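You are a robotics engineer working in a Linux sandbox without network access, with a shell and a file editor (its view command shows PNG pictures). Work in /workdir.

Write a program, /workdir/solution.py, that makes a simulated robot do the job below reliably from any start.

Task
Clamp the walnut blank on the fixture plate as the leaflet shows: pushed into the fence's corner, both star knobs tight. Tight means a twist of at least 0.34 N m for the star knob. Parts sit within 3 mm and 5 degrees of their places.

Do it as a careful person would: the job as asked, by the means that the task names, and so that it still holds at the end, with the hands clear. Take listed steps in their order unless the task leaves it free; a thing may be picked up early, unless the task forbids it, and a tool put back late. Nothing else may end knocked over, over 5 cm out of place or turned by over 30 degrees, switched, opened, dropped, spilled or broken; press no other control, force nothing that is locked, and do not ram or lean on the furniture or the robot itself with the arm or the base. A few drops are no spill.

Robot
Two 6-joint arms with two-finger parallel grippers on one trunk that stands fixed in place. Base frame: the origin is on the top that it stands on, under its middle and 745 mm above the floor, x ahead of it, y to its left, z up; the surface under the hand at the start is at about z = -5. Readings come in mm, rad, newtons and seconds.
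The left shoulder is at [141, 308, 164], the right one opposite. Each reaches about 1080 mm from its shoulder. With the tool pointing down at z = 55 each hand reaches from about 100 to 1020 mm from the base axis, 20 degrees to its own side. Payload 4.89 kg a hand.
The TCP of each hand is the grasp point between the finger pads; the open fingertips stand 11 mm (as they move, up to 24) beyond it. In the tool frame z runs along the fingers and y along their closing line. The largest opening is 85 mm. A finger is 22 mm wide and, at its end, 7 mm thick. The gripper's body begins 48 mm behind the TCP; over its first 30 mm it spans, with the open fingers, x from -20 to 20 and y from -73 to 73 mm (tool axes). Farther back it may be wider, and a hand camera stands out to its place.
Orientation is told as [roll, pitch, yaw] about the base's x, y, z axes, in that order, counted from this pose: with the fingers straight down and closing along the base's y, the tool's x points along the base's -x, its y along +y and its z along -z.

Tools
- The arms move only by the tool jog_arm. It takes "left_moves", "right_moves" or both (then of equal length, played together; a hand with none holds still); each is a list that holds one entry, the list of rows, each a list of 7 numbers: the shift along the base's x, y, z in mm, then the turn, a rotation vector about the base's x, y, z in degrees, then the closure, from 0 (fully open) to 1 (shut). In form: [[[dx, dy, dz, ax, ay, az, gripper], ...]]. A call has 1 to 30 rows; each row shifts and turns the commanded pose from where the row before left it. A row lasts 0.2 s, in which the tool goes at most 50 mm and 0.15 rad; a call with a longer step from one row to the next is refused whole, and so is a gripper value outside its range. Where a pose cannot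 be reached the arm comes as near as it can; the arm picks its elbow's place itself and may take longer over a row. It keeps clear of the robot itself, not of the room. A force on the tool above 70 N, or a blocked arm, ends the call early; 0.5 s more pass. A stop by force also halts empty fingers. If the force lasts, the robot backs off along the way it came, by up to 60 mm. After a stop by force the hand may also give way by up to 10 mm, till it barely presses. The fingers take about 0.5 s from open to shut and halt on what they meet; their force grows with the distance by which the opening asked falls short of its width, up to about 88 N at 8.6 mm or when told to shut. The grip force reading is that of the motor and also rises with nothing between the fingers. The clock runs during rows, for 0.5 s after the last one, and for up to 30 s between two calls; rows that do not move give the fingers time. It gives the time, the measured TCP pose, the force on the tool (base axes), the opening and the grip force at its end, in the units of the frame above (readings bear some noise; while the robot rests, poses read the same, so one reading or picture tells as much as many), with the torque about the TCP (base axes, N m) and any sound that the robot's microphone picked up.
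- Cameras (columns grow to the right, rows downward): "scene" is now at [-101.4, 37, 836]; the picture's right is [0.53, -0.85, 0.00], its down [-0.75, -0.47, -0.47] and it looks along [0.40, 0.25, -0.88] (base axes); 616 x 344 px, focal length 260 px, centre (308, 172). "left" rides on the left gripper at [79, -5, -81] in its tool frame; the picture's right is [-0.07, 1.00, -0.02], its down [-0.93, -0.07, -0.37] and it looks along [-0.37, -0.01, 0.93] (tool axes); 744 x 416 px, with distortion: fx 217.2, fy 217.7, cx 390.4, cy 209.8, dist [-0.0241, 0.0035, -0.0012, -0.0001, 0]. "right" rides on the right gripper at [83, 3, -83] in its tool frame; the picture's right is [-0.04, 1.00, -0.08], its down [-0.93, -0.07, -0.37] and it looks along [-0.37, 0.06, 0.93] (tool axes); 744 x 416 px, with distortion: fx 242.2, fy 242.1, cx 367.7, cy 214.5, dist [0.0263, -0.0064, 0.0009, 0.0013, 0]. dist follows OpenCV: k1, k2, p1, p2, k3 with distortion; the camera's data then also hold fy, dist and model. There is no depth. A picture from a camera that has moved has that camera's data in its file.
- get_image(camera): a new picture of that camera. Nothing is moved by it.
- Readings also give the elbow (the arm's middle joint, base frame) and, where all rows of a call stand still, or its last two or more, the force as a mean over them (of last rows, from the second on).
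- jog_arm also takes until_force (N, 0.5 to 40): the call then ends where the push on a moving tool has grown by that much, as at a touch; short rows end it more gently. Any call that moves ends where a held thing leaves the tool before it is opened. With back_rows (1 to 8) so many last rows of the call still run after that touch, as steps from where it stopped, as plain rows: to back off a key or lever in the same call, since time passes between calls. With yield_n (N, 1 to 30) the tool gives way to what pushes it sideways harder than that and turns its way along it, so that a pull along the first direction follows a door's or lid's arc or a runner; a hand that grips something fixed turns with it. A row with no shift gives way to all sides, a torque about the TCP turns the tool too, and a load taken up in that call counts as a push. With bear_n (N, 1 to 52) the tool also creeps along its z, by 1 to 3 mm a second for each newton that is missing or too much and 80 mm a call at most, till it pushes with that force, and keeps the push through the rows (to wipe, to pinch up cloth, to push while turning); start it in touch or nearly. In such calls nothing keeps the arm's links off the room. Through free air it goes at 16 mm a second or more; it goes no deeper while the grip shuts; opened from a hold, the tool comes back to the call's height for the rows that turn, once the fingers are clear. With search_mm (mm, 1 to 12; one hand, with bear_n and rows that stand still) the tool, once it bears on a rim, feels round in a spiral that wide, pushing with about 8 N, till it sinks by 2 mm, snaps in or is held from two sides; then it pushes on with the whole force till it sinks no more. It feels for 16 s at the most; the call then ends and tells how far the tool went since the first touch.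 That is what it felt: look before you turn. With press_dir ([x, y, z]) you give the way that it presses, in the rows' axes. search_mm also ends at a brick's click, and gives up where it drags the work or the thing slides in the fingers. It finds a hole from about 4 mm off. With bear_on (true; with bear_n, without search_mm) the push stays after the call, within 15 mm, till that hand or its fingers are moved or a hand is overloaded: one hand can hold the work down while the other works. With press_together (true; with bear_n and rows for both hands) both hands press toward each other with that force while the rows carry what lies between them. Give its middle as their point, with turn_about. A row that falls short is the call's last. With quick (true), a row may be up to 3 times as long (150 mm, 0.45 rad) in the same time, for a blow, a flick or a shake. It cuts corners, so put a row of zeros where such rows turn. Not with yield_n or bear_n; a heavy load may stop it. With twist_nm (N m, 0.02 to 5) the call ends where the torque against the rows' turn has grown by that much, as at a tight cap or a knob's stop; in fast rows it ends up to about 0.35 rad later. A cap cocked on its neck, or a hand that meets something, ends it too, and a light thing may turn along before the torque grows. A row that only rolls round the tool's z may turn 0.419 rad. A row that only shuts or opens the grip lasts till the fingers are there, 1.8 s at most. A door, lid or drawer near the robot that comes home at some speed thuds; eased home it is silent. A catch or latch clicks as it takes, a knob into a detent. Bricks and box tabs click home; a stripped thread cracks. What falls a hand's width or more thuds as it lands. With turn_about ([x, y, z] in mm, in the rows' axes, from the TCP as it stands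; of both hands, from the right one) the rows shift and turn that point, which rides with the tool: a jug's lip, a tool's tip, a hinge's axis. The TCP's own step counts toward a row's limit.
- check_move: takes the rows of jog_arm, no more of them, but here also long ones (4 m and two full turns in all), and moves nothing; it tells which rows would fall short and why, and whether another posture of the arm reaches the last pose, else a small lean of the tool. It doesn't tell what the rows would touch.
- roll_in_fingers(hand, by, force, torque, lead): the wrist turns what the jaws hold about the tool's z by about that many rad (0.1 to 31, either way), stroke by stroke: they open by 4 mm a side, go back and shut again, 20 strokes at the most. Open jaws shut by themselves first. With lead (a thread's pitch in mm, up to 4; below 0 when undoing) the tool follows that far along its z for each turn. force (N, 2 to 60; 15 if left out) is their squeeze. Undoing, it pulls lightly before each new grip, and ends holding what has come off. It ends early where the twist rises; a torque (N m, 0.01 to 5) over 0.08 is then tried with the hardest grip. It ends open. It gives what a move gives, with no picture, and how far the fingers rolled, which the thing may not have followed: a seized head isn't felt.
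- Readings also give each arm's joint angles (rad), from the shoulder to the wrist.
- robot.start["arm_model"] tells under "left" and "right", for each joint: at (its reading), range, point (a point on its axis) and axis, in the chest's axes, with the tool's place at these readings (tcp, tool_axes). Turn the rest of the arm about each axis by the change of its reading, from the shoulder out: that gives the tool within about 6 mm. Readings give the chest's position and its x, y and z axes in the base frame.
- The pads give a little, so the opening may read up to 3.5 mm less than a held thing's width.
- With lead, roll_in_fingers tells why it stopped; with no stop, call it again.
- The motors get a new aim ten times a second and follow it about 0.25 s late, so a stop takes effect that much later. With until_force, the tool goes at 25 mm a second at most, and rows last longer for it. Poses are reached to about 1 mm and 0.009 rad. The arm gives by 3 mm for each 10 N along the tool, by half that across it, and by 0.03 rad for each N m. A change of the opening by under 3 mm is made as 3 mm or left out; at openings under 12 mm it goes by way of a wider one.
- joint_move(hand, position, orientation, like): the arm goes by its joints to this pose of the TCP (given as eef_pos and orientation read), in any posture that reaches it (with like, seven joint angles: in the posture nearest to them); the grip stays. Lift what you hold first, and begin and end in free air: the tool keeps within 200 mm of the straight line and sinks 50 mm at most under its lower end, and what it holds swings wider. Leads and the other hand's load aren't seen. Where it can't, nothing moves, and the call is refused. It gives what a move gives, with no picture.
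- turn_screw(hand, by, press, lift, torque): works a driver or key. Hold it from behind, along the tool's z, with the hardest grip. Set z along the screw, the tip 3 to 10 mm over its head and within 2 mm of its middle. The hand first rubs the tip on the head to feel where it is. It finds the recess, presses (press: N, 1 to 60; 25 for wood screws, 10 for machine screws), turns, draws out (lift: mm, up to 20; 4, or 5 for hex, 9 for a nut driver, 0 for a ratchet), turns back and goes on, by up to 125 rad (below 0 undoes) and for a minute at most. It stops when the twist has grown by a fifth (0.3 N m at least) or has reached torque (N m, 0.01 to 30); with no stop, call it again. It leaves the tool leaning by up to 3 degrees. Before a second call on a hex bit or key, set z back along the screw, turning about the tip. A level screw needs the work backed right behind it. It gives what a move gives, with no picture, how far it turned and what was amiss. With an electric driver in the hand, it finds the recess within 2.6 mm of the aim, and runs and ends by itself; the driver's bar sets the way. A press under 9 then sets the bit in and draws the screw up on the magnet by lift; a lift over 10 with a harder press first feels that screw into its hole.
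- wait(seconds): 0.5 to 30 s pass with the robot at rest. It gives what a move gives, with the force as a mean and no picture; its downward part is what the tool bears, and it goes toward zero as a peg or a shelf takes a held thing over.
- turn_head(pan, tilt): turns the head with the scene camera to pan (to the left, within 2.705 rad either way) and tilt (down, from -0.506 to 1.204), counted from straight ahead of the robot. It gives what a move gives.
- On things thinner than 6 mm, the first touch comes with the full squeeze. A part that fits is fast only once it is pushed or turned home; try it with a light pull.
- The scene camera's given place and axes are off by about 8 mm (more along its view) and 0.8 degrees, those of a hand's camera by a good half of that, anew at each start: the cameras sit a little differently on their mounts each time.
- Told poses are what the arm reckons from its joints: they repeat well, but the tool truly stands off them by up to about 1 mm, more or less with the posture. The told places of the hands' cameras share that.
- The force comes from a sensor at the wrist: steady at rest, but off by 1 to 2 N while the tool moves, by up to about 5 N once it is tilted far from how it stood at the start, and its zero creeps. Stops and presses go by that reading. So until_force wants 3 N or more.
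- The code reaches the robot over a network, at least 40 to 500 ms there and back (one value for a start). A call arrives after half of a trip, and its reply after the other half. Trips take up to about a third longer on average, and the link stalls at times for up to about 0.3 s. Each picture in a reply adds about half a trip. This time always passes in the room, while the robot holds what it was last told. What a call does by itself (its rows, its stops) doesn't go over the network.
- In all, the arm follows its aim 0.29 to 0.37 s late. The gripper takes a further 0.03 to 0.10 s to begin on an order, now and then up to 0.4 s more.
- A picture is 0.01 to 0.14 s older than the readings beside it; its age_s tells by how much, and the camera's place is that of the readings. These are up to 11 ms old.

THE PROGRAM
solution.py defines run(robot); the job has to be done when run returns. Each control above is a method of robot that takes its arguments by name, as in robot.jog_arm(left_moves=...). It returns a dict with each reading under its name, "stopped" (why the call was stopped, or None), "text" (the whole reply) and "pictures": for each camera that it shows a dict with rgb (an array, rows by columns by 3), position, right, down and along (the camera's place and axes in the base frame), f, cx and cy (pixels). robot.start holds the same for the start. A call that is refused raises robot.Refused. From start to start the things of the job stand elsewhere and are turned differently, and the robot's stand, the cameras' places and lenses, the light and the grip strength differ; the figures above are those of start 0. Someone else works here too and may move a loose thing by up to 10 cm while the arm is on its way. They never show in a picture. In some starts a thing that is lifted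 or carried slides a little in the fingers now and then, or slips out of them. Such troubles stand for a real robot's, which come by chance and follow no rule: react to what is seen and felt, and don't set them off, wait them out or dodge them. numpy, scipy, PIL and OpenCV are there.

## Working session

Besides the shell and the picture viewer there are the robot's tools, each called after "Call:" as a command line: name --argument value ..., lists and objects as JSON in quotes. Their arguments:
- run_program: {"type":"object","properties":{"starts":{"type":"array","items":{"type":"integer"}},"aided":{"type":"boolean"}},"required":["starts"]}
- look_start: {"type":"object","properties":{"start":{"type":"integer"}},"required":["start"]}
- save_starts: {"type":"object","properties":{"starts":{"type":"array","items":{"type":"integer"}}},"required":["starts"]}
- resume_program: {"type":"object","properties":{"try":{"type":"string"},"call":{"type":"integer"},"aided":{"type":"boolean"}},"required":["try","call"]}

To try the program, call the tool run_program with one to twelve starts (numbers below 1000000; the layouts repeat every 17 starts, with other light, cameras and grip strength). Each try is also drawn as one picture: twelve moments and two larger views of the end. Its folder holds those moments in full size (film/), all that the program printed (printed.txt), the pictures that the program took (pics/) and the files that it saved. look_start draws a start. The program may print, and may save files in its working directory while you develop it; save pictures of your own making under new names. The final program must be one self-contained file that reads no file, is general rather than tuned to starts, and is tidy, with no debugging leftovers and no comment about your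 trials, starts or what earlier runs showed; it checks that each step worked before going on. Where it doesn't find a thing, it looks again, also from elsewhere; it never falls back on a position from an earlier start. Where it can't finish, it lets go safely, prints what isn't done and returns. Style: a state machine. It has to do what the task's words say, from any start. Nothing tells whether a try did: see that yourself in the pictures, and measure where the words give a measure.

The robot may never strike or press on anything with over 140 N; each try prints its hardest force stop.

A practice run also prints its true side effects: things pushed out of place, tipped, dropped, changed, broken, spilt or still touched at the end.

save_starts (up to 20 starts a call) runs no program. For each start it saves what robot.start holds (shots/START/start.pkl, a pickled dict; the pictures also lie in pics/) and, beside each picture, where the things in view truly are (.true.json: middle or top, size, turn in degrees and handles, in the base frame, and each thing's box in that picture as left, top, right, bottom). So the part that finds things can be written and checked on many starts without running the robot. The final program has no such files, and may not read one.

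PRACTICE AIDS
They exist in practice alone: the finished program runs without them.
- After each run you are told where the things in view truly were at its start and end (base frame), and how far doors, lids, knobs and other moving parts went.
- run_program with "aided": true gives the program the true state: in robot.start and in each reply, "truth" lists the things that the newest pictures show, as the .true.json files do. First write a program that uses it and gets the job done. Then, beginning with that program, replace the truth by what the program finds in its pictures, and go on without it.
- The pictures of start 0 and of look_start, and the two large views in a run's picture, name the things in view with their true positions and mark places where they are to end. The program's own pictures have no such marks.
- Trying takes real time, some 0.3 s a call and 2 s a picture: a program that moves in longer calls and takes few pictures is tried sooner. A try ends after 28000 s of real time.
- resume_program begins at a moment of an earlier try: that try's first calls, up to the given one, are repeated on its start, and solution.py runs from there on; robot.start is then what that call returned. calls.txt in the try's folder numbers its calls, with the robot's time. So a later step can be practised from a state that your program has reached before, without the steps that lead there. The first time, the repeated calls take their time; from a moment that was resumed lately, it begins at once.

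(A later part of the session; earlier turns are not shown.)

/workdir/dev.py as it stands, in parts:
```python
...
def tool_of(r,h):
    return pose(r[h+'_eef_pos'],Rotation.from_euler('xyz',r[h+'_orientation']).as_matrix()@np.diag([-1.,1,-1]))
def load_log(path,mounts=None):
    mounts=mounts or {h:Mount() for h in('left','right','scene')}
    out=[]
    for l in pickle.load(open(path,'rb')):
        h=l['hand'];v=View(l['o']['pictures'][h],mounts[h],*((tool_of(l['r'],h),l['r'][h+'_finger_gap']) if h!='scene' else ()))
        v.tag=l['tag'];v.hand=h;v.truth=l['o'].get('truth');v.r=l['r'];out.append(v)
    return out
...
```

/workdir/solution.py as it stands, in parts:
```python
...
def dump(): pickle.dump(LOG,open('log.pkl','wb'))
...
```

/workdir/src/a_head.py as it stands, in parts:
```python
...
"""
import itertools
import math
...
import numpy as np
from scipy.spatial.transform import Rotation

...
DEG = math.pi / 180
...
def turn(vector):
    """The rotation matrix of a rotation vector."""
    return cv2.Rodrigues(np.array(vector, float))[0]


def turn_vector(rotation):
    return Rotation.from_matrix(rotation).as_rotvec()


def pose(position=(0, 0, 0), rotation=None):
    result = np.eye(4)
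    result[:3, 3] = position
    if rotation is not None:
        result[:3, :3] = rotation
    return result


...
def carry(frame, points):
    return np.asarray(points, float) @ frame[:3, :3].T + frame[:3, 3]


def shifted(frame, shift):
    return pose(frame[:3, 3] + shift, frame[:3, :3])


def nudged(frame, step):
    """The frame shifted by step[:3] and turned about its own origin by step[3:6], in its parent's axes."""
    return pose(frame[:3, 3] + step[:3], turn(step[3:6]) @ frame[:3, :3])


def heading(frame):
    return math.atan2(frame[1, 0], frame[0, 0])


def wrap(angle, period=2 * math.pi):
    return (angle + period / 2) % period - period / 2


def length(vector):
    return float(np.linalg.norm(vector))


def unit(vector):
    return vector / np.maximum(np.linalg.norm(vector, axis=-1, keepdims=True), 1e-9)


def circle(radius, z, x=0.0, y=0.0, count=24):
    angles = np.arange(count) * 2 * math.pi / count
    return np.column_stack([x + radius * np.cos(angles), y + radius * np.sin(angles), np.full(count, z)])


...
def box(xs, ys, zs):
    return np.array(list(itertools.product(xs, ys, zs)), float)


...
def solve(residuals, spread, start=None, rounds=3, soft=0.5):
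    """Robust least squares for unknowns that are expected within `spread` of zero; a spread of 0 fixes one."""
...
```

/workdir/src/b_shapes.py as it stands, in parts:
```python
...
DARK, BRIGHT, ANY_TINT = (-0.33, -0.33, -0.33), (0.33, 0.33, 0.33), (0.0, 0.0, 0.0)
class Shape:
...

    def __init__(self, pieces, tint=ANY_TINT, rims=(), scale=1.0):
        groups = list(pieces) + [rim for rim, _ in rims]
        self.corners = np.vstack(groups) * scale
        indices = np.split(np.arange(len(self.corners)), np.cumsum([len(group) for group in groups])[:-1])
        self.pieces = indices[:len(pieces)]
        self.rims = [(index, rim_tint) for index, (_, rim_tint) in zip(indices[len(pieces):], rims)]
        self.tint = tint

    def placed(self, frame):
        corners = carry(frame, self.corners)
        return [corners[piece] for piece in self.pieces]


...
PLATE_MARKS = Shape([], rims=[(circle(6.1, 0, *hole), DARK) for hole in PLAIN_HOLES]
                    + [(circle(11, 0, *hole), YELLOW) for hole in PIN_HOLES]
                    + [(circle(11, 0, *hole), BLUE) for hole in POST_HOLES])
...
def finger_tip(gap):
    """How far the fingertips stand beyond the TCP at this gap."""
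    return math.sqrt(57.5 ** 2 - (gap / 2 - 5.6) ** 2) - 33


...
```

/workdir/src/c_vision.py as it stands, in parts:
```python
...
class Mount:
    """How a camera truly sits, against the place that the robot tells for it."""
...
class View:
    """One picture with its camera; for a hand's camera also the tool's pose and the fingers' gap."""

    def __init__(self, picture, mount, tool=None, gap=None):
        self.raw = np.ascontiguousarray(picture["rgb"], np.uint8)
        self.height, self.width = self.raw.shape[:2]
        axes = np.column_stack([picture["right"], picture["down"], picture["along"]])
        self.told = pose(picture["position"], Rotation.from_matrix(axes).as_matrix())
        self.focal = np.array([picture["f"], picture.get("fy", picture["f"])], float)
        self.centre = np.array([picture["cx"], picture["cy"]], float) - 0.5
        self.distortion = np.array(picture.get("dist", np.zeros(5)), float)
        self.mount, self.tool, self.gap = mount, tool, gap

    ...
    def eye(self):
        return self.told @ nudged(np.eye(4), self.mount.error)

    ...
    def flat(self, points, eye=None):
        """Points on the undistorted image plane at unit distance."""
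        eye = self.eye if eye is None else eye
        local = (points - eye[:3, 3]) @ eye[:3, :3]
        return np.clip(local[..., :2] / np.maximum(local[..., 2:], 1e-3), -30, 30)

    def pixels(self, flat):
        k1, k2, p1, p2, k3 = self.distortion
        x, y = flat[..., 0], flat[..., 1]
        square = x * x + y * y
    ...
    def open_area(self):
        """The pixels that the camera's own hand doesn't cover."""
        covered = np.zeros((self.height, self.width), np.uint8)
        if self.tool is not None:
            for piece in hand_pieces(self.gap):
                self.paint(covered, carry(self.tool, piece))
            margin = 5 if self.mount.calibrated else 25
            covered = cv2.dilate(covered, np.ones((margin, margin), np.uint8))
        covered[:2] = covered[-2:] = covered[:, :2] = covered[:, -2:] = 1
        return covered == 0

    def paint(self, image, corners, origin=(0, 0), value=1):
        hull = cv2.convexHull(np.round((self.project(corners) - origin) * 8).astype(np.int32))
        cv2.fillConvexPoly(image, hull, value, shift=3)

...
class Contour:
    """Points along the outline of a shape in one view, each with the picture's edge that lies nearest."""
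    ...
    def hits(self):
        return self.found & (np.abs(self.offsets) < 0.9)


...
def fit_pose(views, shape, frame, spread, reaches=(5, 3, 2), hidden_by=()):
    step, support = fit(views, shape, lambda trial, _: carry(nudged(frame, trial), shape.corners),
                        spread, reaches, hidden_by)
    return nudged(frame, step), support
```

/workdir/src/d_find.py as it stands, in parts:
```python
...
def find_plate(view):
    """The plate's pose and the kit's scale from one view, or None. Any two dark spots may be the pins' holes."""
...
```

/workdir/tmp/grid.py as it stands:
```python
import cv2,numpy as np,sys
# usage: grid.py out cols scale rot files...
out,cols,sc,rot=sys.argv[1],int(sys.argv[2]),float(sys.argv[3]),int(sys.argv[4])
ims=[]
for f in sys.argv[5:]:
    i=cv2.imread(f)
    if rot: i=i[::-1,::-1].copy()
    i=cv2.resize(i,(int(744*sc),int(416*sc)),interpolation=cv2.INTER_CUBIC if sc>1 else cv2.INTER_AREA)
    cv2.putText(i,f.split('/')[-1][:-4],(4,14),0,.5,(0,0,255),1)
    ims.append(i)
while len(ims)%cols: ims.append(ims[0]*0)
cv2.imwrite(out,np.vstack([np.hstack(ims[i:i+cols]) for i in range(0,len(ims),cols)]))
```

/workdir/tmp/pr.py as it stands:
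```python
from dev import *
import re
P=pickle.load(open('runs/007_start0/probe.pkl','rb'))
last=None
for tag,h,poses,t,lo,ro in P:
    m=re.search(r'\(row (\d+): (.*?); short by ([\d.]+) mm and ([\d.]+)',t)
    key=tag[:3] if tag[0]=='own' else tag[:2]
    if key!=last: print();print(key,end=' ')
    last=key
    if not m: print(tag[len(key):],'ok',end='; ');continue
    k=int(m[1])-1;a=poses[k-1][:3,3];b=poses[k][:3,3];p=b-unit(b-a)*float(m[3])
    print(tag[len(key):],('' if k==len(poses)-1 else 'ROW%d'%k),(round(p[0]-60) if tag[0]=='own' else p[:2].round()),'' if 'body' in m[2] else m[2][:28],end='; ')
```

```bash
cd /workdir && cat > src/e_arm.py <<'E'
# ---------------------------------------------------------------- the arms' kinematics and what they can hit

UPPER_ARM, FOREARM, WRIST_ASIDE, WRIST_LINK, TOOL_LENGTH = 425.0, 392.0, 134.0, 100.0, 242.0
WIDEST_GAP = 85.2
DOWN = np.diag([-1.0, 1.0, -1.0])


def tool_axes(yaw, pitch=0.0, roll=0.0):
    return turn(Z * yaw) @ turn(Y * pitch) @ turn(X * roll) @ DOWN


def beads(start, end, radius, count):
    """A row of balls, each as its centre and its radius."""
    return np.column_stack([np.linspace(start, end, count), np.full(count, radius)])


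def link_balls():
    """The arm's links as balls, each centre a blend of the arm's joints and axes: those near the base, and the rest."""
    shoulder, elbow, wrist, aside, link, forward, up = np.eye(7)
    knee = wrist - WRIST_LINK * link
    near = [beads(shoulder - 160 * up, shoulder - 90 * up, 76, 3), beads(shoulder - 50 * up, shoulder + 15 * up, 62, 3),
            beads(shoulder + 40 * aside, shoulder + 155 * aside, 62, 4),
            beads(0.9 * shoulder + 0.1 * elbow + 138 * aside, elbow + 138 * aside, 50, 9)]
    far = [beads(elbow, elbow + 150 * aside, 60, 4), beads(elbow + 7 * aside, knee - 127 * aside, 44, 9),
           beads(knee - 140 * aside, knee, 44, 4), beads(knee - 15 * link, wrist, 44, 3),
           beads(wrist - 15 * forward, wrist + 145 * forward, 42, 6)]
    return np.vstack(near), np.vstack(far)


NEAR_LINKS, FAR_LINKS = link_balls()
LINKS = np.vstack([NEAR_LINKS, FAR_LINKS])
COLUMN, NEAR, HAND = slice(6), slice(len(NEAR_LINKS)), slice(len(LINKS) - 13, None)


@lru_cache(maxsize=None)
def hand_balls(gap):
    """The fingers and the camera as balls in the tool frame."""
    tip, inner = finger_tip(gap), gap / 2
    finger = np.vstack([beads((x, inner + 3.5, tip - 3.5), (x, inner + 3.5, tip - 33), 3.5, 5) for x in (-7.5, 0, 7.5)]
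                       + [beads((x, inner + 8, tip - 12), (x, inner + 9, tip - 32), 5, 3) for x in (-3, 3)]
                       + [beads((0, inner + 17, tip - 52), (0, 46 + 0.1 * gap, -70 - 0.23 * gap), 16, 3),
                          beads((0, 0.6 * inner + 8, 0.6 * tip - 66), (0, 14, -80), 20, 2)])
    return np.vstack([finger, finger * (1, -1, 1, 1), beads((80, 0, -86), (55, 0, -125), 25, 2)])


def carry_balls(frame, balls):
    return np.column_stack([carry(frame, balls[:, :3]), balls[:, 3]])


def room_between(balls, others):
    return float((cdist(balls[:, :3], others[:, :3]) - balls[:, 3:] - others[:, 3]).min())


class Posture:
    """An arm with its elbow up and its tool at a given pose. Its wrist is offset toward the robot's middle."""

    def __init__(self, shoulder, tool):
        self.tool = tool
        inward = -math.copysign(1, shoulder[1])
        forward = tool[:3, 2]
        wrist = tool[:3, 3] - TOOL_LENGTH * forward
        dx, dy, dz = wrist - shoulder
        radius = math.sqrt(max(dx * dx + dy * dy - WRIST_ASIDE ** 2, 1.0))
        self.pan = wrap(math.atan2(dy, dx) - math.atan2(inward * WRIST_ASIDE, radius))
        ahead = np.array([math.cos(self.pan), math.sin(self.pan), 0.0])
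        link = (forward @ ahead) * Z - forward[2] * ahead
        square = length(link)
        link = link / max(square, 1e-6)
        out, up = radius - WRIST_LINK * (link @ ahead), dz - WRIST_LINK * link[2]
        cosine = (out * out + up * up - UPPER_ARM ** 2 - FOREARM ** 2) / (2 * UPPER_ARM * FOREARM)
        bend = math.acos(min(max(cosine, -1), 1))
        lean = math.atan2(out, up) - math.atan2(FOREARM * math.sin(bend), UPPER_ARM + FOREARM * cosine)
        elbow = shoulder + UPPER_ARM * (math.sin(lean) * ahead + math.cos(lean) * Z)
        self.roll = math.atan2(-link @ tool[:3, 1], -link @ tool[:3, 0])
        self.in_reach = (radius > 70 and abs(self.pan) < 2.9 and -1.5 < lean < 1.8 and 0.3 < bend < 2.83
                         and square > 0.45 and abs(self.roll) < 2.93)
        self.skeleton = np.array([shoulder, elbow, wrist, (-inward * ahead[1], inward * ahead[0], 0), link, forward, Z])

    def balls(self, hand):
        return np.vstack([np.column_stack([LINKS[:, :-1] @ self.skeleton, LINKS[:, -1]]), carry_balls(self.tool, hand)])


class Solids:
    """Boxes and upright cylinders, each the bound of a convex piece in that piece's frame."""

    def __init__(self, framed_pieces):
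        lows, highs = (np.array([bound(piece, axis=0) for _, piece in framed_pieces]) for bound in (np.min, np.max))
        self.axes = np.hstack([frame[:3, :3] for frame, _ in framed_pieces])
        self.middles = (lows + highs) / 2 + [frame[:3, 3] @ frame[:3, :3] for frame, _ in framed_pieces]
        halves = (highs - lows) / 2
        self.radii = halves[:, :2].min(axis=1) * [len(piece) >= 24 for _, piece in framed_pieces]
        self.halves = halves - np.outer(self.radii, (1, 1, 0))

    def room(self, balls):
        """How far the balls keep from each solid."""
        beyond = np.abs((balls[:, :3] @ self.axes).reshape(len(balls), -1, 3) - self.middles) - self.halves
        beyond = np.maximum(beyond, 0)
        aside = np.maximum(np.sqrt(beyond[..., 0] ** 2 + beyond[..., 1] ** 2) - self.radii, 0)
        return (np.sqrt(aside ** 2 + beyond[..., 2] ** 2) - balls[:, 3:]).min(axis=0)


E
sed -i 's/^from scipy.spatial.transform import Rotation/from scipy.sparse.csgraph import dijkstra\nfrom scipy.spatial.distance import cdist\nfrom scipy.spatial.transform import Rotation/' src/a_head.py
cat > tmp/t.py <<'E'
from dev import *
import re
SH={'left':np.array([60,420,164.]),'right':np.array([60,-420,164.])}
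for v in load_log('runs/006_start0/log.pkl')[::6]+load_log('runs/007_start0/log.pkl'):
  for h in SH:
    p=Posture(SH[h],tool_of(v.r,h));q=v.r[h+'_joint angles'];print(h,round(p.pan,3),q[0],round(p.roll,3),q[6],(p.skeleton[1]+7*p.skeleton[3]-v.r[h+'_elbow']).round(1),end=' | ')
  print()
P=pickle.load(open('runs/007_start0/probe.pkl','rb'))
last=None
pole=np.vstack([beads((0,0,0),(0,0,30),45,2),beads((0,0,40),(-101,0,800),28,25)])
for tag,h,poses,t,lo,ro in P:
    m=re.search(r'\(row (\d+): (.*?); short by ([\d.]+) mm and ([\d.]+)',t)
    key=tag[:3] if tag[0]=='own' else tag[:2]
    if key!=last: print();print(key,end=' ')
    last=key
    if not m: print(tag[len(key):],'ok',end='; ');continue
    k=int(m[1])-1;a=poses[k-1][:3,3];b=poses[k][:3,3];p=b-unit(b-a)*float(m[3])
    po=Posture(SH[h],pose(p,poses[k][:3,:3]));B=po.balls(hand_balls(lo['left_finger_gap']))
    O=Posture(SH['right'],tool_of(ro,'right')).balls(hand_balls(85.2))
    r={'own':room_between(B[HAND],B[NEAR]),'pol':room_between(B,pole),'oth':room_between(B,O)}[tag[0][:3]]
    print(tag[len(key):],round(r),'' if po.in_reach else 'X','' if 'meet' in m[2] else m[2][:12],end='; ')
E
./py tmp/t.py
```

```text
left 0.315 -0.316 -0.315 -0.316 [ 0.5  0.2 -0.1] | right -0.042 -0.042 0.042 -0.042 [-0.7 -0.4  0.4] | 
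left 0.673 -0.674 -2.49 -2.491 [-0.3 -0.1  0.1] | right -0.042 -0.042 0.042 -0.042 [-0.6 -0.4  0.5] | 
left -0.077 0.077 -0.132 -0.133 [-0.4 -0.5 -0.1] | right -0.042 -0.042 0.042 -0.042 [-0.7 -0.4  0.4] | 
left -0.196 0.197 -0.012 -0.012 [ 0.4  0.5 -0.4] | right -0.042 -0.042 0.042 -0.042 [-0.7 -0.4  0.4] | 
left -0.647 0.648 -0.228 -0.229 [ 0.2  0.1 -0.2] | right -0.042 -0.042 0.042 -0.042 [-0.7 -0.4  0.4] | 
left 0.111 -0.112 -0.326 -0.326 [-0.7 -0.3 -0.3] | right -0.042 -0.042 0.042 -0.042 [-0.6 -0.4  0.5] | 
left 0.994 -0.993 0.224 0.223 [ 0.3 -0.1 -0.1] | right -0.042 -0.042 0.042 -0.042 [-0.6 -0.4  0.5] | 
left 0.992 -0.993 -0.641 -0.642 [0.6 0.8 0.3] | right -0.042 -0.042 0.042 -0.042 [-0.6 -0.4  0.5] | 
left -0.654 0.654 -2.38 -2.381 [-0.1  0.3 -0.2] | right -0.036 -0.037 0.036 -0.037 [ 0.4 -0.4 -0.2] | 
left -0.409 0.408 -1.061 -1.063 [0.  0.3 0.2] | right -0.037 -0.037 0.037 -0.037 [ 0.4 -0.4 -0.3] | 
left -0.409 0.408 -1.061 -1.063 [-0.1  0.3  0.2] | right -0.037 -0.037 -1.534 1.534 [-0.5 -0.4 -0.2] | 

('own', 0, 25) (0, 0) 35  ; (60, 0) 35  ; (100, 0) 35  ; (160, 0) 34  ; (-60, 0) 34  ; (-100, 0) 34  ; (-160, 0) 34  ; 
('own', 0, 70) (0, 0) 20  ; (60, 0) 26  ; (100, 0) 29  ; (160, 0) 36  ; (-60, 0) 27  ; (-100, 0) 28  ; (-160, 0) 36  ; 
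('own', 0, 130) (0, 0) 8  ; (60, 0) 27  ; (100, 0) 29  ; (160, 0) 34  ; (-60, 0) 28  ; (-100, 0) 29  ; (-160, 0) 29  ; 
('own', 0, 220) (0, 0) 18  ; (60, 0) 26  ; (100, 0) 28  ; (160, 0) 20  ; (-60, 0) 27  ; (-100, 0) 28  ; (-160, 0) 16  ; 
('own', 0, 330) (0, 0) ok; (60, 0) ok; (100, 0) ok; (160, 0) ok; (-60, 0) ok; (-100, 0) ok; (-160, 0) ok; 
('own', 0.6, 25) (0, 0) 35  ; (0, 25) 14  ; (60, 0) 35  ; (60, 25) 30  ; (100, 0) 35  ; (100, 25) 31  ; (160, 0) 34  ; (160, 25) 43  ; (-60, 0) 34  ; (-60, 25) 25  ; (-100, 0) 34  ; (-100, 25) 31  ; (-160, 0) 34  ; (-160, 25) 43  ; 
('own', 0.6, 70) (0, 0) 20  ; (0, 25) 8  ; (60, 0) 31  ; (60, 25) 31  ; (100, 0) 31  ; (100, 25) 32  ; (160, 0) 36  ; (160, 25) 40  ; (-60, 0) 24  ; (-60, 25) 29  ; (-100, 0) 31  ; (-100, 25) 30  ; (-160, 0) 36  ; (-160, 25) 40  ; 
('own', 0.6, 130) (0, 0) 8  ; (0, 25) 12  ; (60, 0) 30  ; (60, 25) 26  ; (100, 0) 31  ; (100, 25) 27  ; (160, 0) 38  ; (160, 25) 28  ; (-60, 0) 29  ; (-60, 25) 28  ; (-100, 0) 31  ; (-100, 25) 26  ; (-160, 0) 38  ; (-160, 25) 26  ; 
('own', 0.6, 220) (0, 0) 27  ; (0, 25) 24  ; (60, 0) 30  ; (60, 25) 25  ; (100, 0) 30  ; (100, 25) 25  ; (160, 0) 27  ; (160, 25) 24  ; (-60, 0) 31  ; (-60, 25) 26  ; (-100, 0) 29  ; (-100, 25) 25  ; (-160, 0) 26  ; (-160, 25) 23  ; 
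('own', 0.6, 330) (0, 0) ok; (0, 25) ok; (60, 0) ok; (60, 25) ok; (100, 0) ok; (100, 25) ok; (160, 0) ok; (160, 25) ok; (-60, 0) ok; (-60, 25) ok; (-100, 0) ok; (-100, 25) ok; (-160, 0) ok; (-160, 25) ok; 
('polex', 25) (-90,) 9  ; 
('poley', 25) (-90, -100) 4  ; (-90, -40) -1  ; 
('polex', 25) (0,) -15  ; 
('poley', 25) (0, -100) 4  ; (0, -40) 9  ; 
('polex', 25) (-170,) 12  ; 
('poley', 25) (-170, -100) -6  ; (-170, -40) 8  ; 
('polex', 80) (-90,) -2  ; 
('poley', 80) (-90, -100) 5  ; (-90, -40) 2  ; 
('polex', 80) (0,) -20  ; 
('poley', 80) (0, -100) 4  ; (0, -40) -4  ; 
('polex', 80) (-170,) 7  ; 
('poley', 80) (-170, -100) 5  ; (-170, -40) -5  ; 
('polex', 200) (-90,) -14  ; 
('poley', 200) (-90, -100) 1  ; (-90, -40) 4  ; 
('polex', 200) (0,) -31  ; 
('poley', 200) (0, -100) 1  ; (0, -40) -4  ; 
('polex', 200) (-170,) -6  ; 
('poley', 200) (-170, -100) 3  ; (-170, -40) -2  ; 
('polex', 400) (-90,) -35  ; 
('poley', 400) (-90, -100) 5  ; (-90, -40) -29  ; 
('polex', 400) (0,) -50  ; 
('poley', 400) (0, -100) 11  ; (0, -40) -30  ; 
('polex', 400) (-170,) -26  ; 
('poley', 400) (-170, -100) 6  ; (-170, -40) -22  ; 
('other', 25) (-90, 0) 82  ; (-90, 60) 14  ; (-90, 130) 18  ; (0, 0) 80  ; (0, 60) 6  ; (0, 130) -1  ; 
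('other', 100) (-90, 0) 80  ; (-90, 60) 25  ; (-90, 130) 20  ; (0, 0) 56  ; (0, 60) 8  ; (0, 130) 13  ; 
('other', 250) (-90, 0) 49  ; (-90, 60) 25  ; (-90, 130) 26  ; (0, 0) 32  ; (0, 60) 10  ; (0, 130) 1  ; 
```

```bash
cd /workdir && ./py tmp/grid.py tmp/a.png 2 0.9 1 $(ls runs/007_start0/pics/*left.png | tail -3) && ./py -c "
import json,glob
for s in (0,7,8,15): 
    d=json.load(open(f'shots/{s}/pics/000_scene.json'));print(d.get('position'),d.get('along'))"
```

```text
[-101.4, 37.0, 836.0] [0.3971, 0.251, -0.8828]
[-93.9, -0.4, 833.3] [0.4337, -0.0029, -0.901]
[-97.1, 4.9, 830.9] [0.3994, 0.0311, -0.9162]
[-107.6, 24.3, 827.1] [0.3096, 0.143, -0.9401]
```

View /workdir/tmp/a.png

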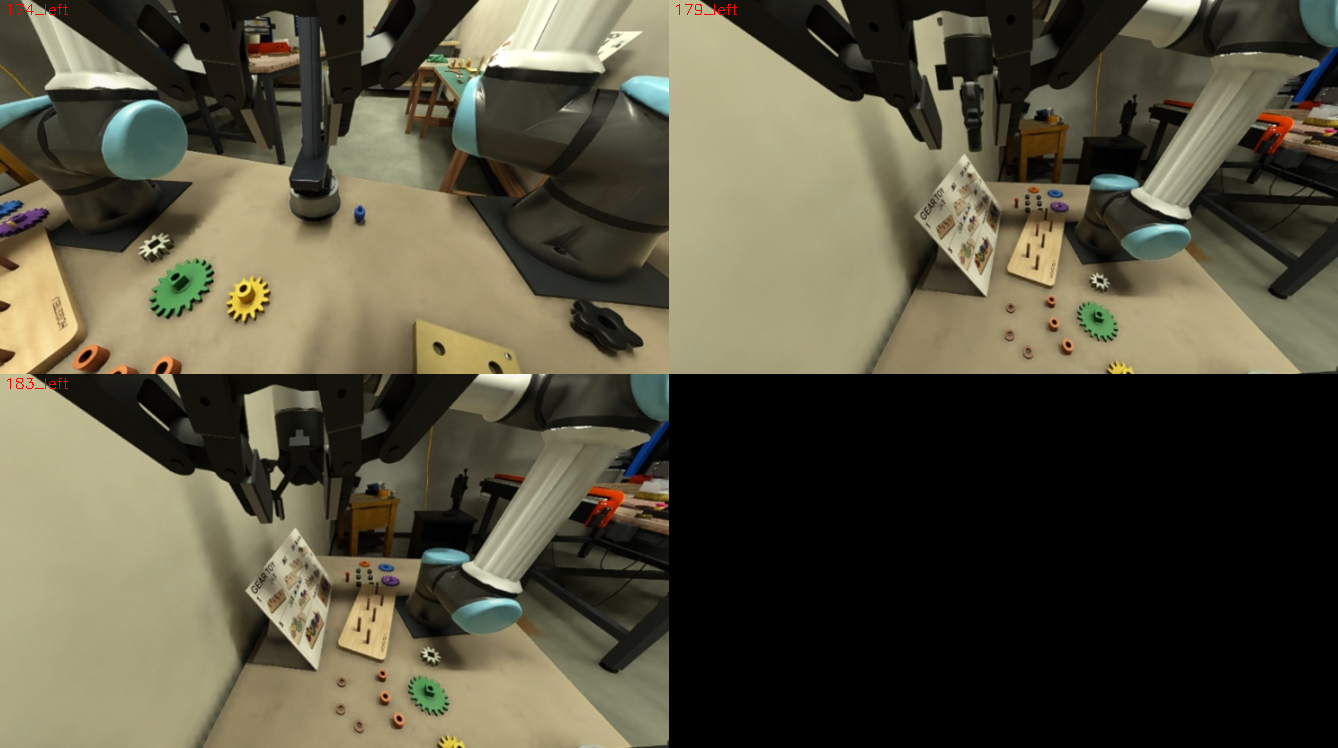

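```bash
cd /workdir && cat > tmp/t.py <<'E'
from dev import *
import re
SH={'left':np.array([60,420,164.]),'right':np.array([60,-420,164.])}
P=pickle.load(open('runs/007_start0/probe.pkl','rb'))
Bs=[]
for tag,h,poses,t,lo,ro in P:
    if tag[0][:4]!='pole':continue
    m=re.search(r'\(row (\d+): (.*?); short by ([\d.]+) mm and ([\d.]+)',t)
    k=int(m[1])-1;a=poses[k-1][:3,3];b=poses[k][:3,3];p=b-unit(b-a)*float(m[3])
    po=Posture(SH[h],pose(p,poses[k][:3,:3]));Bs.append(po.balls(hand_balls(lo['left_finger_gap'])))
def f(x):
    pole=np.vstack([beads((0,0,0),(0,0,40+x[3]),35+x[0],3),beads((0,0,50),(-110+x[1],0,60),22+x[4],5),beads((-110+x[1],0,60),(-110+x[1],0,830),20+x[2],40)])
    return np.array([room_between(B,pole)-28 for B in Bs])
x=solve(f,[10,40,10,20,10],rounds=8,soft=4);print(x,f(x).round())
E
./py tmp/t.py
```

```text
[ -4.29  -2.46  -5.4  -10.36  -4.14] [ -4. -52.  -0.  -3. -53.  -4.   1. -52.  -2.  -1. -40.  14.  34. -45.   8.  -2. -40.  11.  50. -28.  17.  32. -44.  19.  53. -35.  27.   2. -11. -17. -14.
 -20. -30.   9. -16.  -1.]
```

```bash
cd /workdir && cat >> tmp/t.py <<'E'
def f(x):
    pole=np.vstack([beads((0,0,0),(0,0,40+x[3]),35+x[0],3),beads((x[4],0,60),(-110+x[1],x[5],830),20+x[2],40)])
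    return np.array([room_between(B,pole)-28 for B in Bs])
for s in (0,-40):
  x=solve(f,[10,60,10,20,40,40],start=[0,0,0,0,s,0],rounds=12,soft=6);print(x,f(x).round())
E
./py tmp/t.py; ./py tmp/pr.py | grep pole | tr '\n' ' '
```

```text
[ -4.29  -2.46  -5.4  -10.36  -4.14] [ -4. -52.  -0.  -3. -53.  -4.   1. -52.  -2.  -1. -40.  14.  34. -45.   8.  -2. -40.  11.  50. -28.  17.  32. -44.  19.  53. -35.  27.   2. -11. -17. -14.
 -20. -30.   9. -16.  -1.]
[ -4.65 -46.98 -18.32  -8.73   0.69 -22.79] [ -4.  -5.  -1. -16.  -6.  -0.   1.  -6.  -0.  -2.  -3.   8. -18.  -4.  -5.  -3.  -3.  -6.  -6.  -1.  10. -22.  -1.  -2.   5.   1.   1. -11.  16.  -4. -25.
   6.  -9.   0.   5.   0.]
[ -4.56 -45.43 -18.48  -7.96  -0.5  -22.51] [ -5.  -6.  -1. -15.  -6.  -1.   1.  -6.  -1.  -2.  -3.   8. -17.  -4.  -6.  -3.  -3.  -6.  -5.  -1.  10. -21.  -1.  -2.   6.   1.   1. -12.  16.  -5. -25.
   6.  -9.   0.   5.   0.]
('polex', 25) (-90,)  [100.   0.] ;  ('poley', 25) (-90, -100)  [-100.   31.] ; (-90, -40)  [-40.  70.] ;  ('polex', 25) (0,)  [109.   0.] ;  ('poley', 25) (0, -100)  [-100.   30.] ; (0, -40)  [-40.  92.] ;  ('polex', 25) (-170,)  [71.  0.] ;  ('poley', 25) (-170, -100)  [-100.   31.] ; (-170, -40)  [-40.  95.] ;  ('polex', 80) (-90,)  [74.  0.] ;  ('poley', 80) (-90, -100)  [-100.   45.] ; (-90, -40)  [-40.  74.] ;  ('polex', 80) (0,)  [96.  0.] ;  ('poley', 80) (0, -100)  [-100.   44.] ; (0, -40)  [-40.  81.] ;  ('polex', 80) (-170,)  [59.  0.] ;  ('poley', 80) (-170, -100)  [-100.   45.] ; (-170, -40)  [-40.  84.] ;  ('polex', 200) (-90,)  [45.  0.] ;  ('poley', 200) (-90, -100)  [-100.   57.] ; (-90, -40)  [-40.  74.] ;  ('polex', 200) (0,)  [67.  0.] ;  ('poley', 200) (0, -100)  [-100.   57.] ; (0, -40)  [-40.  86.] ;  ('polex', 200) (-170,)  [30.  0.] ;  ('poley', 200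) (-170, -100)  [-100.   59.] ; (-170, -40)  [-40.  87.] ;  ('polex', 400) (-90,)  [-3.  0.] ;  ('poley', 400) (-90, -100)  [-100.   74.] ; (-90, -40)  [-40.  34.] ;  ('polex', 400) (0,)  [20.  0.] ;  ('poley', 400) (0, -100)  [-100.   86.] ; (0, -40)  [-40.  36.] ;  ('polex', 400) (-170,)  [-17.   0.] ;  ('poley', 400) (-170, -100)  [-100.   86.] ; (-170, -40)  [-40.  45.] ;  
```

```bash
cd /workdir && python3 - <<'E'
s=open('src/c_vision.py').read()
s=s.replace('''    """One picture with its camera; for a hand's camera also the tool's pose and the fingers' gap."""

    def __init__(self, picture, mount, tool=None, gap=None):''','''    """One picture with its camera, the robot's body as balls, and for a hand's camera the tool's pose and gap."""

    def __init__(self, picture, mount, tool=None, gap=None, body=()):''')
s=s.replace("self.mount, self.tool, self.gap = mount, tool, gap","self.mount, self.tool, self.gap, self.body = mount, tool, gap, body")
s=s.replace('''"""The pixels that the camera's own hand doesn't cover."""''','''"""The pixels that the robot doesn't cover."""''')
s=s.replace('''        covered[:2] = covered[-2:]''','''        eye = self.eye
        for *centre, radius in self.body:
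            sight = centre - eye[:3, 3]
            if sight @ eye[:3, 2] > radius:
                across = np.linalg.svd(sight[None])[2][[1, 2, 0]]
                self.paint(covered, centre + circle(0.85 * radius, 0, count=10) @ across)
        covered[:2] = covered[-2:]''')
open('src/c_vision.py','w').write(s)
s=open('src/e_arm.py').read()
s=s.replace("beads((80, 0, -86), (55, 0, -125), 25, 2)","beads((78, 0, -88), (55, 0, -125), 21, 2)")
s=s.replace('''COLUMN, NEAR, HAND = slice(6), slice(len(NEAR_LINKS)), slice(len(LINKS) - 13, None)
''','''COLUMN, NEAR = slice(6), slice(len(NEAR_LINKS))
MOVING, HAND = slice(6, None), slice(len(LINKS) - 13, None)
MAST = np.vstack([beads((0, 0, 0), (0, 0, 30), 46, 2), beads((0, 0, 60), (-150, 0, 830), 21, 30)])
''')
open('src/e_arm.py','w').write(s)
E
cat > src/f_motion.py <<'E'
# ---------------------------------------------------------------- moving the arms

class Setback(Exception):
    """A step didn't work this time."""


SELF_ROOM, MAST_ROOM, TRAVEL_ROOM = 32.0, 8.0, 15.0


class Arm:
    """One arm with its gripper and its camera. `aim` is the tool's commanded pose and `tool` the measured one."""

    def __init__(self, robot, side, bench):
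        self.robot, self.side, self.bench = robot, side, bench
        self.shoulder = np.add(robot.start["chest position"], robot.start["arm_model"][side]["point"][0])
        self.mount = Mount()
        self.partner = None
        self.opening = WIDEST_GAP
        self.load = np.empty((0, 4))
        self.read(robot.start)
        self.aim = self.tool

    def read(self, reply):
        axes = Rotation.from_euler("xyz", reply[f"{self.side}_orientation"]).as_matrix() @ DOWN
        self.tool = pose(reply[f"{self.side}_eef_pos"], axes)
        self.gap = reply[f"{self.side}_finger_gap"]
        self.force = np.array(reply.get(f"{self.side}_mean force", reply[f"{self.side}_force"]))
        self.torque = np.array(reply[f"{self.side}_ft_torque"])

    def follow(self, tools, step=42.0, swing=0.14, **options):
        """Go through these poses in rows of limited step and swing. Tells whether something ended the move early."""
        rows, poses = [], [self.aim]
        for tool in tools:
            way = np.concatenate([tool[:3, 3] - poses[-1][:3, 3], turn_vector(tool[:3, :3] @ poses[-1][:3, :3].T)])
            count = max(math.ceil(length(way[:3]) / step), math.ceil(length(way[3:]) / swing), 1)
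            for _ in range(count):
                rows.append([*(way[:3] / count).tolist(), *(way[3:] / count / DEG).tolist(),
                             float(np.clip(1 - self.opening / WIDEST_GAP, 0, 1))])
                poses.append(nudged(poses[-1], way / count))
        for first in range(0, len(rows), 30):
            batch = rows[first:first + 30]
            reply = self.robot.jog_arm(**{f"{self.side}_moves": [batch]}, **options)
            self.read(reply)
            self.aim = poses[first + len(batch)]
            distance, angle = apart(self.aim, self.tool)
            if reply["stopped"] or distance > 3 or angle > 3 * DEG:
                self.aim = self.tool
                return True
        return False

    def move(self, tools, **options):
        if self.follow(tools, **options):
            raise Setback(f"the {self.side} arm was held up")

    def set_opening(self, opening):
        self.opening = opening
        self.follow([self.aim, self.aim])

    def rest(self, seconds=0.5):
        self.read(self.robot.wait(seconds=seconds))

    def look(self):
        self.rest()
        picture = self.robot.get_image(camera=self.side)["pictures"][self.side]
        return self.view(picture)

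    def view(self, picture):
        return View(picture, self.mount, self.tool, self.gap, np.vstack([self.balls()[NEAR], self.partner.balls(), MAST]))

    def hand(self):
        return np.vstack([hand_balls(round(max(self.gap, self.opening))), self.load])

    def balls(self, tool=None):
        return Posture(self.shoulder, self.tool if tool is None else tool).balls(self.hand())

    def reach(self, tool, hand, others=None):
        """The arm's balls with the tool at this pose, or None if it can't be reached or the robot is in the way."""
        posture = Posture(self.shoulder, tool)
        if not posture.in_reach:
            return None
        balls = posture.balls(hand)
        others = balls[COLUMN] * (1, -1, 1, 1) if others is None else others
        clear = (room_between(balls[HAND], balls[NEAR]) > SELF_ROOM and room_between(balls, MAST) > MAST_ROOM
                 and room_between(balls, others) > SELF_ROOM)
        return balls if clear else None

    def air(self, tool, others=None):
        """The room around the arm at a pose above the things on the bench; negative if it may not travel there."""
        balls = self.reach(tool, self.hand(), others)
        if balls is None or (balls[HAND, 2] - balls[HAND, 3]).min() < self.bench.deck:
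            return -1.0
        return self.bench.tall.room(balls[MOVING]).min()

    def coordinates(self, tool):
        """A pose as bearing and distance from the arm's axis, height, unwrapped yaw, and lean."""
        posture = Posture(self.shoulder, tool)
        dx, dy = tool[:2, 3] - self.shoulder[:2]
        bearing = posture.pan + wrap(math.atan2(dy, dx) - posture.pan)
        lean = turn_between(-Z, tool[:3, 2])
        yaw = posture.pan + posture.roll
        yaw += wrap(heading(turn(-lean) @ tool[:3, :3] @ DOWN) - yaw)
        return np.array([bearing, math.hypot(dx, dy), tool[2, 3], yaw, *(turn(-Z * bearing) @ lean)[:2]])

    def tool_at(self, coordinates):
        bearing, distance, height, yaw, *lean = coordinates
        swing = turn(Z * bearing)
        return pose(self.shoulder * (1, 1, 0) + swing @ (distance, 0, height), turn(swing @ (*lean, 0)) @ tool_axes(yaw))

    def route(self, goal, others=None):
        """Poses that lead through free air to the goal, directly or by way of random stops; None if there are none."""
        ends = np.array([self.coordinates(self.aim), self.coordinates(goal)])
        needed = max(0.0, min(TRAVEL_ROOM, self.air(self.aim) - 2, self.air(goal) - 2))
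        stride = np.array([40 / ends[:, 1].max(), 40, 40, 0.13, 0.13, 0.13])
        chance = np.random.default_rng(0)

        @lru_cache(maxsize=None)
        def leg(first, second):
            count = math.ceil(length(np.subtract(second, first) / stride)) + 1
            tools = [self.tool_at(place) for place in np.linspace(first, second, max(count, 2))[1:]]
            return tools if all(self.air(tool, others) >= needed for tool in tools) else None

        for tries in (0, 30, 150):
            stops = (ends[0] + chance.uniform(size=(tries, 6)).round(1) * (ends[1] - ends[0])
                     + chance.normal(size=(tries, 6)) * (0.15, 100, 0, 0, 0.1, 0.1))
            stops[:, 2] += chance.uniform(0, 260, tries)
            stops = np.array([*ends, *(stop for stop in stops if self.air(self.tool_at(stop), others) >= needed)])
            costs = cdist(stops / stride, stops / stride) + 1
            for _ in range(1 + 2 * tries):
                onward, chain = dijkstra(costs.T, indices=1, return_predecessors=True)[1], [0]
                while onward[chain[-1]] >= 0:
                    chain.append(onward[chain[-1]])
                legs = {pair: leg(*map(tuple, stops[list(pair)])) for pair in zip(chain, chain[1:])}
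                if not legs:
                    break
                if all(legs.values()):
                    return sum(legs.values(), [])
                for pair in legs:
                    costs[pair] *= legs[pair] is not None
        return None

    def make_way(self, swept):
        """Go to the nearest resting pose that keeps clear of these balls."""
        here, others = self.coordinates(self.aim), self.partner.balls()

        def drawback(place):
            return np.abs(place - here) @ (8, 0.02, 0.02, 2, 0, 0) - min(room_between(self.balls(self.tool_at(place)), swept), 90)

        places = [np.array([bearing * DEG, distance, height, bearing * DEG, 0, 0]) for bearing in range(-120, 121, 20)
                  for distance, height in ((270, 300), (420, 420))]
        for place in sorted((place for place in places if self.air(self.tool_at(place), others) > 40), key=drawback):
            path = self.route(self.tool_at(place), others)
            if path:
                return self.move(path)

    def travel(self, goal, work=()):
        """Go through free air to the goal; the other arm makes way for that, and for the poses of the work there."""
        path = self.route(goal)
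        if path:
            swept = np.vstack([self.balls(tool)[MOVING] for tool in [*path, *work]])
            if room_between(swept, self.partner.balls()) < SELF_ROOM + 10:
                self.partner.make_way(swept)
                path = self.route(goal, self.partner.balls())
        if not path:
            raise Setback(f"the {self.side} arm has no free way")
        self.move(path)

    def vantage(self, target, distance, twist=0.0, pitch=0.0, roll=0.0):
        """A pose from which the camera sees the target; the twist is counted from the target's bearing."""
        dx, dy = target[:2] - self.shoulder[:2]
        axes = tool_axes(math.atan2(dy, dx) + twist, pitch, roll)
        return pose(target - axes @ (45, 0, distance), axes)


E
python3 - <<'E'
s=open('/workdir/src/a_head.py').read()
s=s.replace('''def pose(position''','''def turn_between(first, second):
    """The rotation vector that takes one direction into another."""
    axis = np.cross(first, second)
    return unit(axis) * math.atan2(length(axis), first @ second)


def pose(position''')
s=s.replace('''def heading(''','''def apart(frame, other):
    """The distance and the angle between two poses."""
    return length(frame[:3, 3] - other[:3, 3]), length(turn_vector(frame[:3, :3] @ other[:3, :3].T))


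def heading(''')
open('/workdir/src/a_head.py','w').write(s)
E
cat >> src/d_find.py <<'E'
def sight_plate(view, plate, scale, hidden_by=()):
    """The edges of the plate's marks in a view whose camera may be some way off, or None."""
    marks = PLATE_MARKS.scaled(scale)
    seen, support = max((fit_pose([view], marks, shifted(plate, (dx, dy, 0)), [10, 10, 10, 0.02, 0.02, 0.03],
                                  (6, 4, 3, 2, 2), hidden_by) for dx in (-8, 0, 8) for dy in (-8, 0, 8)),
                        key=lambda result: result[1])
    contour = Contour(view, marks, carry(seen, marks.corners), 2, hidden_by)
    return contour if support > 0.6 and contour.hits.sum() > 60 else None


def calibrate(contours, plate, scale, plate_spread):
    """The error of a camera's mount, the plate's pose and the kit's scale that agree best with these sightings."""
    def misses(trial):
        corners = carry(nudged(plate, trial[6:12]), PLATE_MARKS.corners * (scale + trial[12]))
        return np.concatenate([contour.misses(corners, nudged(contour.view.told, play) @ nudged(np.eye(4), trial[:6]))
                               for contour, play in zip(contours, trial[13:].reshape(-1, 6))])

    spread = [5, 5, 5, 0.01, 0.01, 0.01] + plate_spread + [0.4, 0.4, 0.4, 0.001, 0.001, 0.001] * len(contours)
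    found = solve(misses, spread, rounds=5, soft=0.4)
    return found[:6], nudged(plate, found[6:12]), scale + found[12]


E
python3 - <<'E'
s=open('/workdir/src/b_shapes.py').read()
s=s.replace("def __init__(self, pieces, tint=ANY_TINT, rims=(), scale=1.0):","def __init__(self, pieces, tint=ANY_TINT, rims=()):").replace("np.vstack(groups) * scale","np.vstack(groups).astype(float)")
s=s.replace('''    def placed(self''','''    def scaled(self, scale):
        other = copy.copy(self)
        other.corners = self.corners * scale
        return other

    def placed(self''')
open('/workdir/src/b_shapes.py','w').write(s)
s=open('/workdir/src/a_head.py').read()
s=s.replace("import itertools","import copy\nimport itertools")
open('/workdir/src/a_head.py','w').write(s)
E
cat > tmp/survey.py <<'E'
import pickle,time
np.set_printoptions(precision=2,suppress=True,linewidth=160)
class Bench:
    def __init__(s):
        s.deck=275;s.tall=Solids([(np.eye(4),box((900,1000),(-2000,2000),(0,2000)))])
def run(robot):
    LOG=[];ERR=[]
    b=Bench();L,R=Arm(robot,'left',b),Arm(robot,'right',b);L.partner=R;R.partner=L
    head=Mount()
    def pic(a,tag):
        if a is None:
            o=robot.get_image(camera='scene');v=View(o['pictures']['scene'],head,body=np.vstack([L.balls(),R.balls(),MAST]));h='scene'
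        else:
            a.rest();o=robot.get_image(camera=a.side);v=a.view(o['pictures'][a.side]);h=a.side
            ERR.append(np.r_[a.tool[:3,3]-a.aim[:3,3],turn_vector(a.tool[:3,:3]@a.aim[:3,:3].T)/DEG])
        LOG.append(dict(tag=tag,hand=h,pic=o['pictures'][h],tool=v.tool,gap=v.gap,body=v.body,truth=o.get('truth')));return v
    try:
        P=robot.start['pictures']
        V=[L.view(P['left']),R.view(P['right']),View(P['scene'],head,body=np.vstack([L.balls(),R.balls(),MAST]))]
        for v,h in zip(V,('left','right','scene')):LOG.append(dict(tag='start',hand=h,pic=P[h],tool=v.tool,gap=v.gap,body=v.body,truth=robot.start.get('truth')))
        found=next(filter(None,map(find_plate,V)),None)
        for a in(L,R):a.move([shifted(a.aim,Z*max(0,310-a.aim[2,3]))])
        guesses=([found[0][:3,3]] if found else [])+[np.array([320.,y,14]) for y in(300,50,520)]
        for g in guesses:
            t=next(t for d in(290,340) for tw in (0,1,-1,2) for t in [L.vantage(g,d,tw)] if L.air(t)>0)
            L.travel(t);found=find_plate(pic(L,'find'))
            if found:break
        plate,scale=found;print(plate[:3,3],scale)
        def walls(plate):
            foot=shifted(plate,-Z*20)
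            return Solids([(foot,box((430,900),(-2000,900),(0,2000))),(foot,box((-900,900),(560,900),(0,2000))),
                (foot@pose((185,0,0),turn(Y*30*DEG)),box((0,200),(-2000,330),(0,300)))])
        b.deck=plate[2,3]+80;b.tall=walls(plate)
        for a in (L,R):
            cs=[];t0=time.process_time()
            for tw,p,r in [(-140,0,0),(-80,25,0),(-40,0,-25),(0,0,0),(40,0,25),(90,-20,0),(140,0,0)]:
                t=next((t for d in(125,160,200,250) for e in(0,15,-15) for s in (1,-1) for t in [a.vantage(plate[:3,3],d,(tw+e)*DEG,s*p*DEG,s*r*DEG)] if a.air(t)>15),None)
                if t is None:print('skip',tw);continue
                try:a.travel(t)
                except Setback as e:print(e,tw);continue
                c=sight_plate(pic(a,'cal'),plate,scale)
                if c:cs.append(c)
                else:print('no plate',tw)
            m,pl,sc=calibrate(cs,plate,scale,[10,10,10,.003,.003,.05,.05]);print(a.side,len(cs),m[:3],m[3:]/DEG,pl[:3,3],turn_vector(pl[:3,:3])/DEG,round(sc,4),round(time.process_time()-t0,1))
            a.mount.error=m;a.mount.calibrated=True
            if a is L:plate,scale=pl,sc;b.tall=walls(plate)
            for xy in ([(100,270),(-130,270),(-200,0),(-200,-300),(100,-300)] if a is L else [(-200,-50),(-150,-350),(120,-420)]):
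                g=carry(plate,(*xy,-19))
                t=next((t for d in(240,290,350) for tw in(0,50,-50,100,-100) for p in (0,20) for t in [a.vantage(g,d,tw*DEG,p*DEG)] if a.air(t)>15),None)
                if t is None:print('skip',xy);continue
                try:a.travel(t)
                except Setback as e:print(e,xy);continue
                pic(a,'survey')
                if xy==(-130,270):pic(None,'survey')
        print('aim err',np.array(ERR).mean(0),np.array(ERR).std(0),np.abs(ERR).max(0))
    finally:
        pickle.dump(dict(log=LOG,left=L.mount.error,right=R.mount.error,plate=plate,scale=scale),open('survey.pkl','wb'))
E
cat src/*.py tmp/survey.py > solution.py; ./py -c "import solution"
```

```text
(no output)
```

Call:
run_program --starts '[0,9]' --aided true

```text
start 0: the program ran to its end; ended at 128 s after 76 calls; force stops 0; side effects: none; picture: runs/012_start0/film.png
truly, at the start (base frame, mm): corner fence middle [498.0, 606.0, 0.0], turned -106.0 degrees; walnut blank middle [401.0, 698.0, 3.0], turned 83.0 degrees; locating pin middle [484.0, 181.0, 14.0], turned 125.0 degrees; heel post middle [46.0, 91.0, 15.0], turned 105.0 degrees; clamp arm middle [431.0, 203.0, -1.0], turned -38.0 degrees; thick washer middle [526.0, 414.0, 5.0], turned 168.0 degrees; locating pin middle [499.0, 64.0, 14.0], turned 31.0 degrees; heel post middle [489.0, 253.0, 15.0], turned -160.0 degrees; clamp arm middle [431.0, 112.0, -1.0], turned 66.0 degrees; thick washer middle [509.0, 336.0, 5.0], turned 168.0 degrees; star knob middle [328.0, 50.0, 6.0], turned 145.0 degrees; fixture leaflet middle [673.0, 341.0, 121.0], turned -102.0 degrees; red gear middle [310.0, -41.0, 12.0], turned 148.0 degrees; short spacer middle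 [371.0, -121.0, -2.0], turned 153.0 degrees; short spacer middle [404.0, -155.0, -2.0], turned -149.0 degrees; tall spacer middle [289.0, -121.0, 5.0], turned -164.0 degrees
truly, at the end (base frame, mm): corner fence middle [498.0, 606.0, 0.0], turned -106.0 degrees; walnut blank middle [401.0, 698.0, 3.0], turned 83.0 degrees; locating pin middle [484.0, 181.0, 14.0], turned 125.0 degrees; heel post middle [46.0, 91.0, 15.0], turned 105.0 degrees; clamp arm middle [431.0, 203.0, -1.0], turned -38.0 degrees; thick washer middle [526.0, 414.0, 5.0], turned 168.0 degrees; locating pin middle [499.0, 64.0, 14.0], turned 31.0 degrees; heel post middle [489.0, 253.0, 15.0], turned -160.0 degrees; clamp arm middle [431.0, 112.0, -1.0], turned 66.0 degrees; thick washer middle [509.0, 336.0, 5.0], turned 168.0 degrees; star knob middle [328.0, 50.0, 6.0], turned 145.0 degrees; star knob middle [193.0, 361.0, 6.0], turned -165.0 degrees; red gear middle [310.0, -41.0, 12.0], turned 148.0 degrees; short spacer middle [371.0, -121.0, -2.0], turned 153.0 degrees; short spacer middle [404.0, -155.0, -2.0], turned -149.0 degrees; tall spacer middle [289.0, -121.0, 5.0], turned -164.0 degrees
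[361.9  414.59  14.  ] 0.9190398063145334
left 7 [-3.82  2.33  0.65] [-0.36 -0.4  -0.29] [366.07 407.39  13.  ] [ -0.03   0.01 -12.29] 0.9203 2.3
skip 0
right 6 [2.3  1.09 0.53] [ 0.66  0.22 -0.03] [366.36 407.52  13.11] [ -0.04  -0.01 -12.33] 0.9213 2.2
aim err [-0.11  0.2  -0.23  0.03  0.01 -0.11] [0.36 0.33 0.45 0.14 0.16 0.11] [0.62 0.78 1.08 0.28 0.33 0.32]

start 9: the program crashed; ended at 16 s after 11 calls; force stops 0; side effects: none; picture: runs/012_start9/film.png
truly, at the start (base frame, mm): corner fence middle [361.0, 704.0, -1.0], turned -97.0 degrees; heel post middle [463.0, 96.0, 15.0], turned 73.0 degrees; clamp arm middle [352.0, 197.0, -2.0], turned -29.0 degrees; thick washer middle [393.0, 436.0, 4.0], turned 176.0 degrees; heel post middle [321.0, 27.0, 15.0], turned -157.0 degrees; clamp arm middle [294.0, 145.0, -2.0], turned 50.0 degrees; thick washer middle [388.0, 356.0, 4.0], turned 176.0 degrees; star knob middle [-63.0, 332.0, 6.0], turned -51.0 degrees; star knob middle [156.0, 14.0, 6.0], turned -158.0 degrees; fixture leaflet middle [532.0, 450.0, 117.0], turned -89.0 degrees; short spacer middle [368.0, -146.0, -3.0], turned 174.0 degrees; red gear middle [299.0, -47.0, 10.0], turned 146.0 degrees; short spacer middle [323.0, -183.0, -3.0], turned 143.0 degrees; tall spacer middle [252.0, -109.0, 4.0], turned -177.0 degrees
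truly, at the end (base frame, mm): corner fence middle [361.0, 704.0, -1.0], turned -97.0 degrees; walnut blank middle [157.0, 683.0, 2.0], turned -17.0 degrees; heel post middle [463.0, 96.0, 15.0], turned 73.0 degrees; clamp arm middle [352.0, 197.0, -2.0], turned -29.0 degrees; thick washer middle [393.0, 436.0, 4.0], turned 176.0 degrees; heel post middle [321.0, 27.0, 15.0], turned -157.0 degrees; clamp arm middle [294.0, 145.0, -2.0], turned 50.0 degrees; thick washer middle [388.0, 356.0, 4.0], turned 176.0 degrees; star knob middle [-63.0, 332.0, 6.0], turned -51.0 degrees; star knob middle [156.0, 14.0, 6.0], turned -158.0 degrees; fixture leaflet middle [532.0, 450.0, 117.0], turned -89.0 degrees; short spacer middle [368.0, -146.0, -3.0], turned 174.0 degrees; red gear middle [299.0, -47.0, 10.0], turned 146.0 degrees; short spacer middle [323.0, -183.0, -3.0], turned 143.0 degrees; tall spacer middle [252.0, -109.0, 4.0], turned -177.0 degrees
Traceback (most recent call last):
  File "solution.py", line 764, in run
    plate,scale=found;print(plate[:3,3],scale)
    ^^^^^^^^^^^
TypeError: cannot unpack non-iterable NoneType object

During handling of the above exception, another exception occurred:

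Traceback (most recent call last):
  File "solution.py", line 793, in run
    pickle.dump(dict(log=LOG,left=L.mount.error,right=R.mount.error,plate=plate,scale=scale),open('survey.pkl','wb'))
                                                                          ^^^^^
UnboundLocalError: cannot access local variable 'plate' where it is not associated with a value
```

```bash
cd /workdir; ls runs/012_start9/pics/*.png; ./py tmp/grid.py tmp/a.png 2 0.8 1 $(ls runs/012_start9/pics/*left.png | tail -3) runs/012_start9/pics/000_right.png
```

```text
runs/012_start9/pics/000_left.png
runs/012_start9/pics/000_right.png
runs/012_start9/pics/000_scene.png
runs/012_start9/pics/006_left.png
runs/012_start9/pics/009_left.png
runs/012_start9/pics/013_left.png
```

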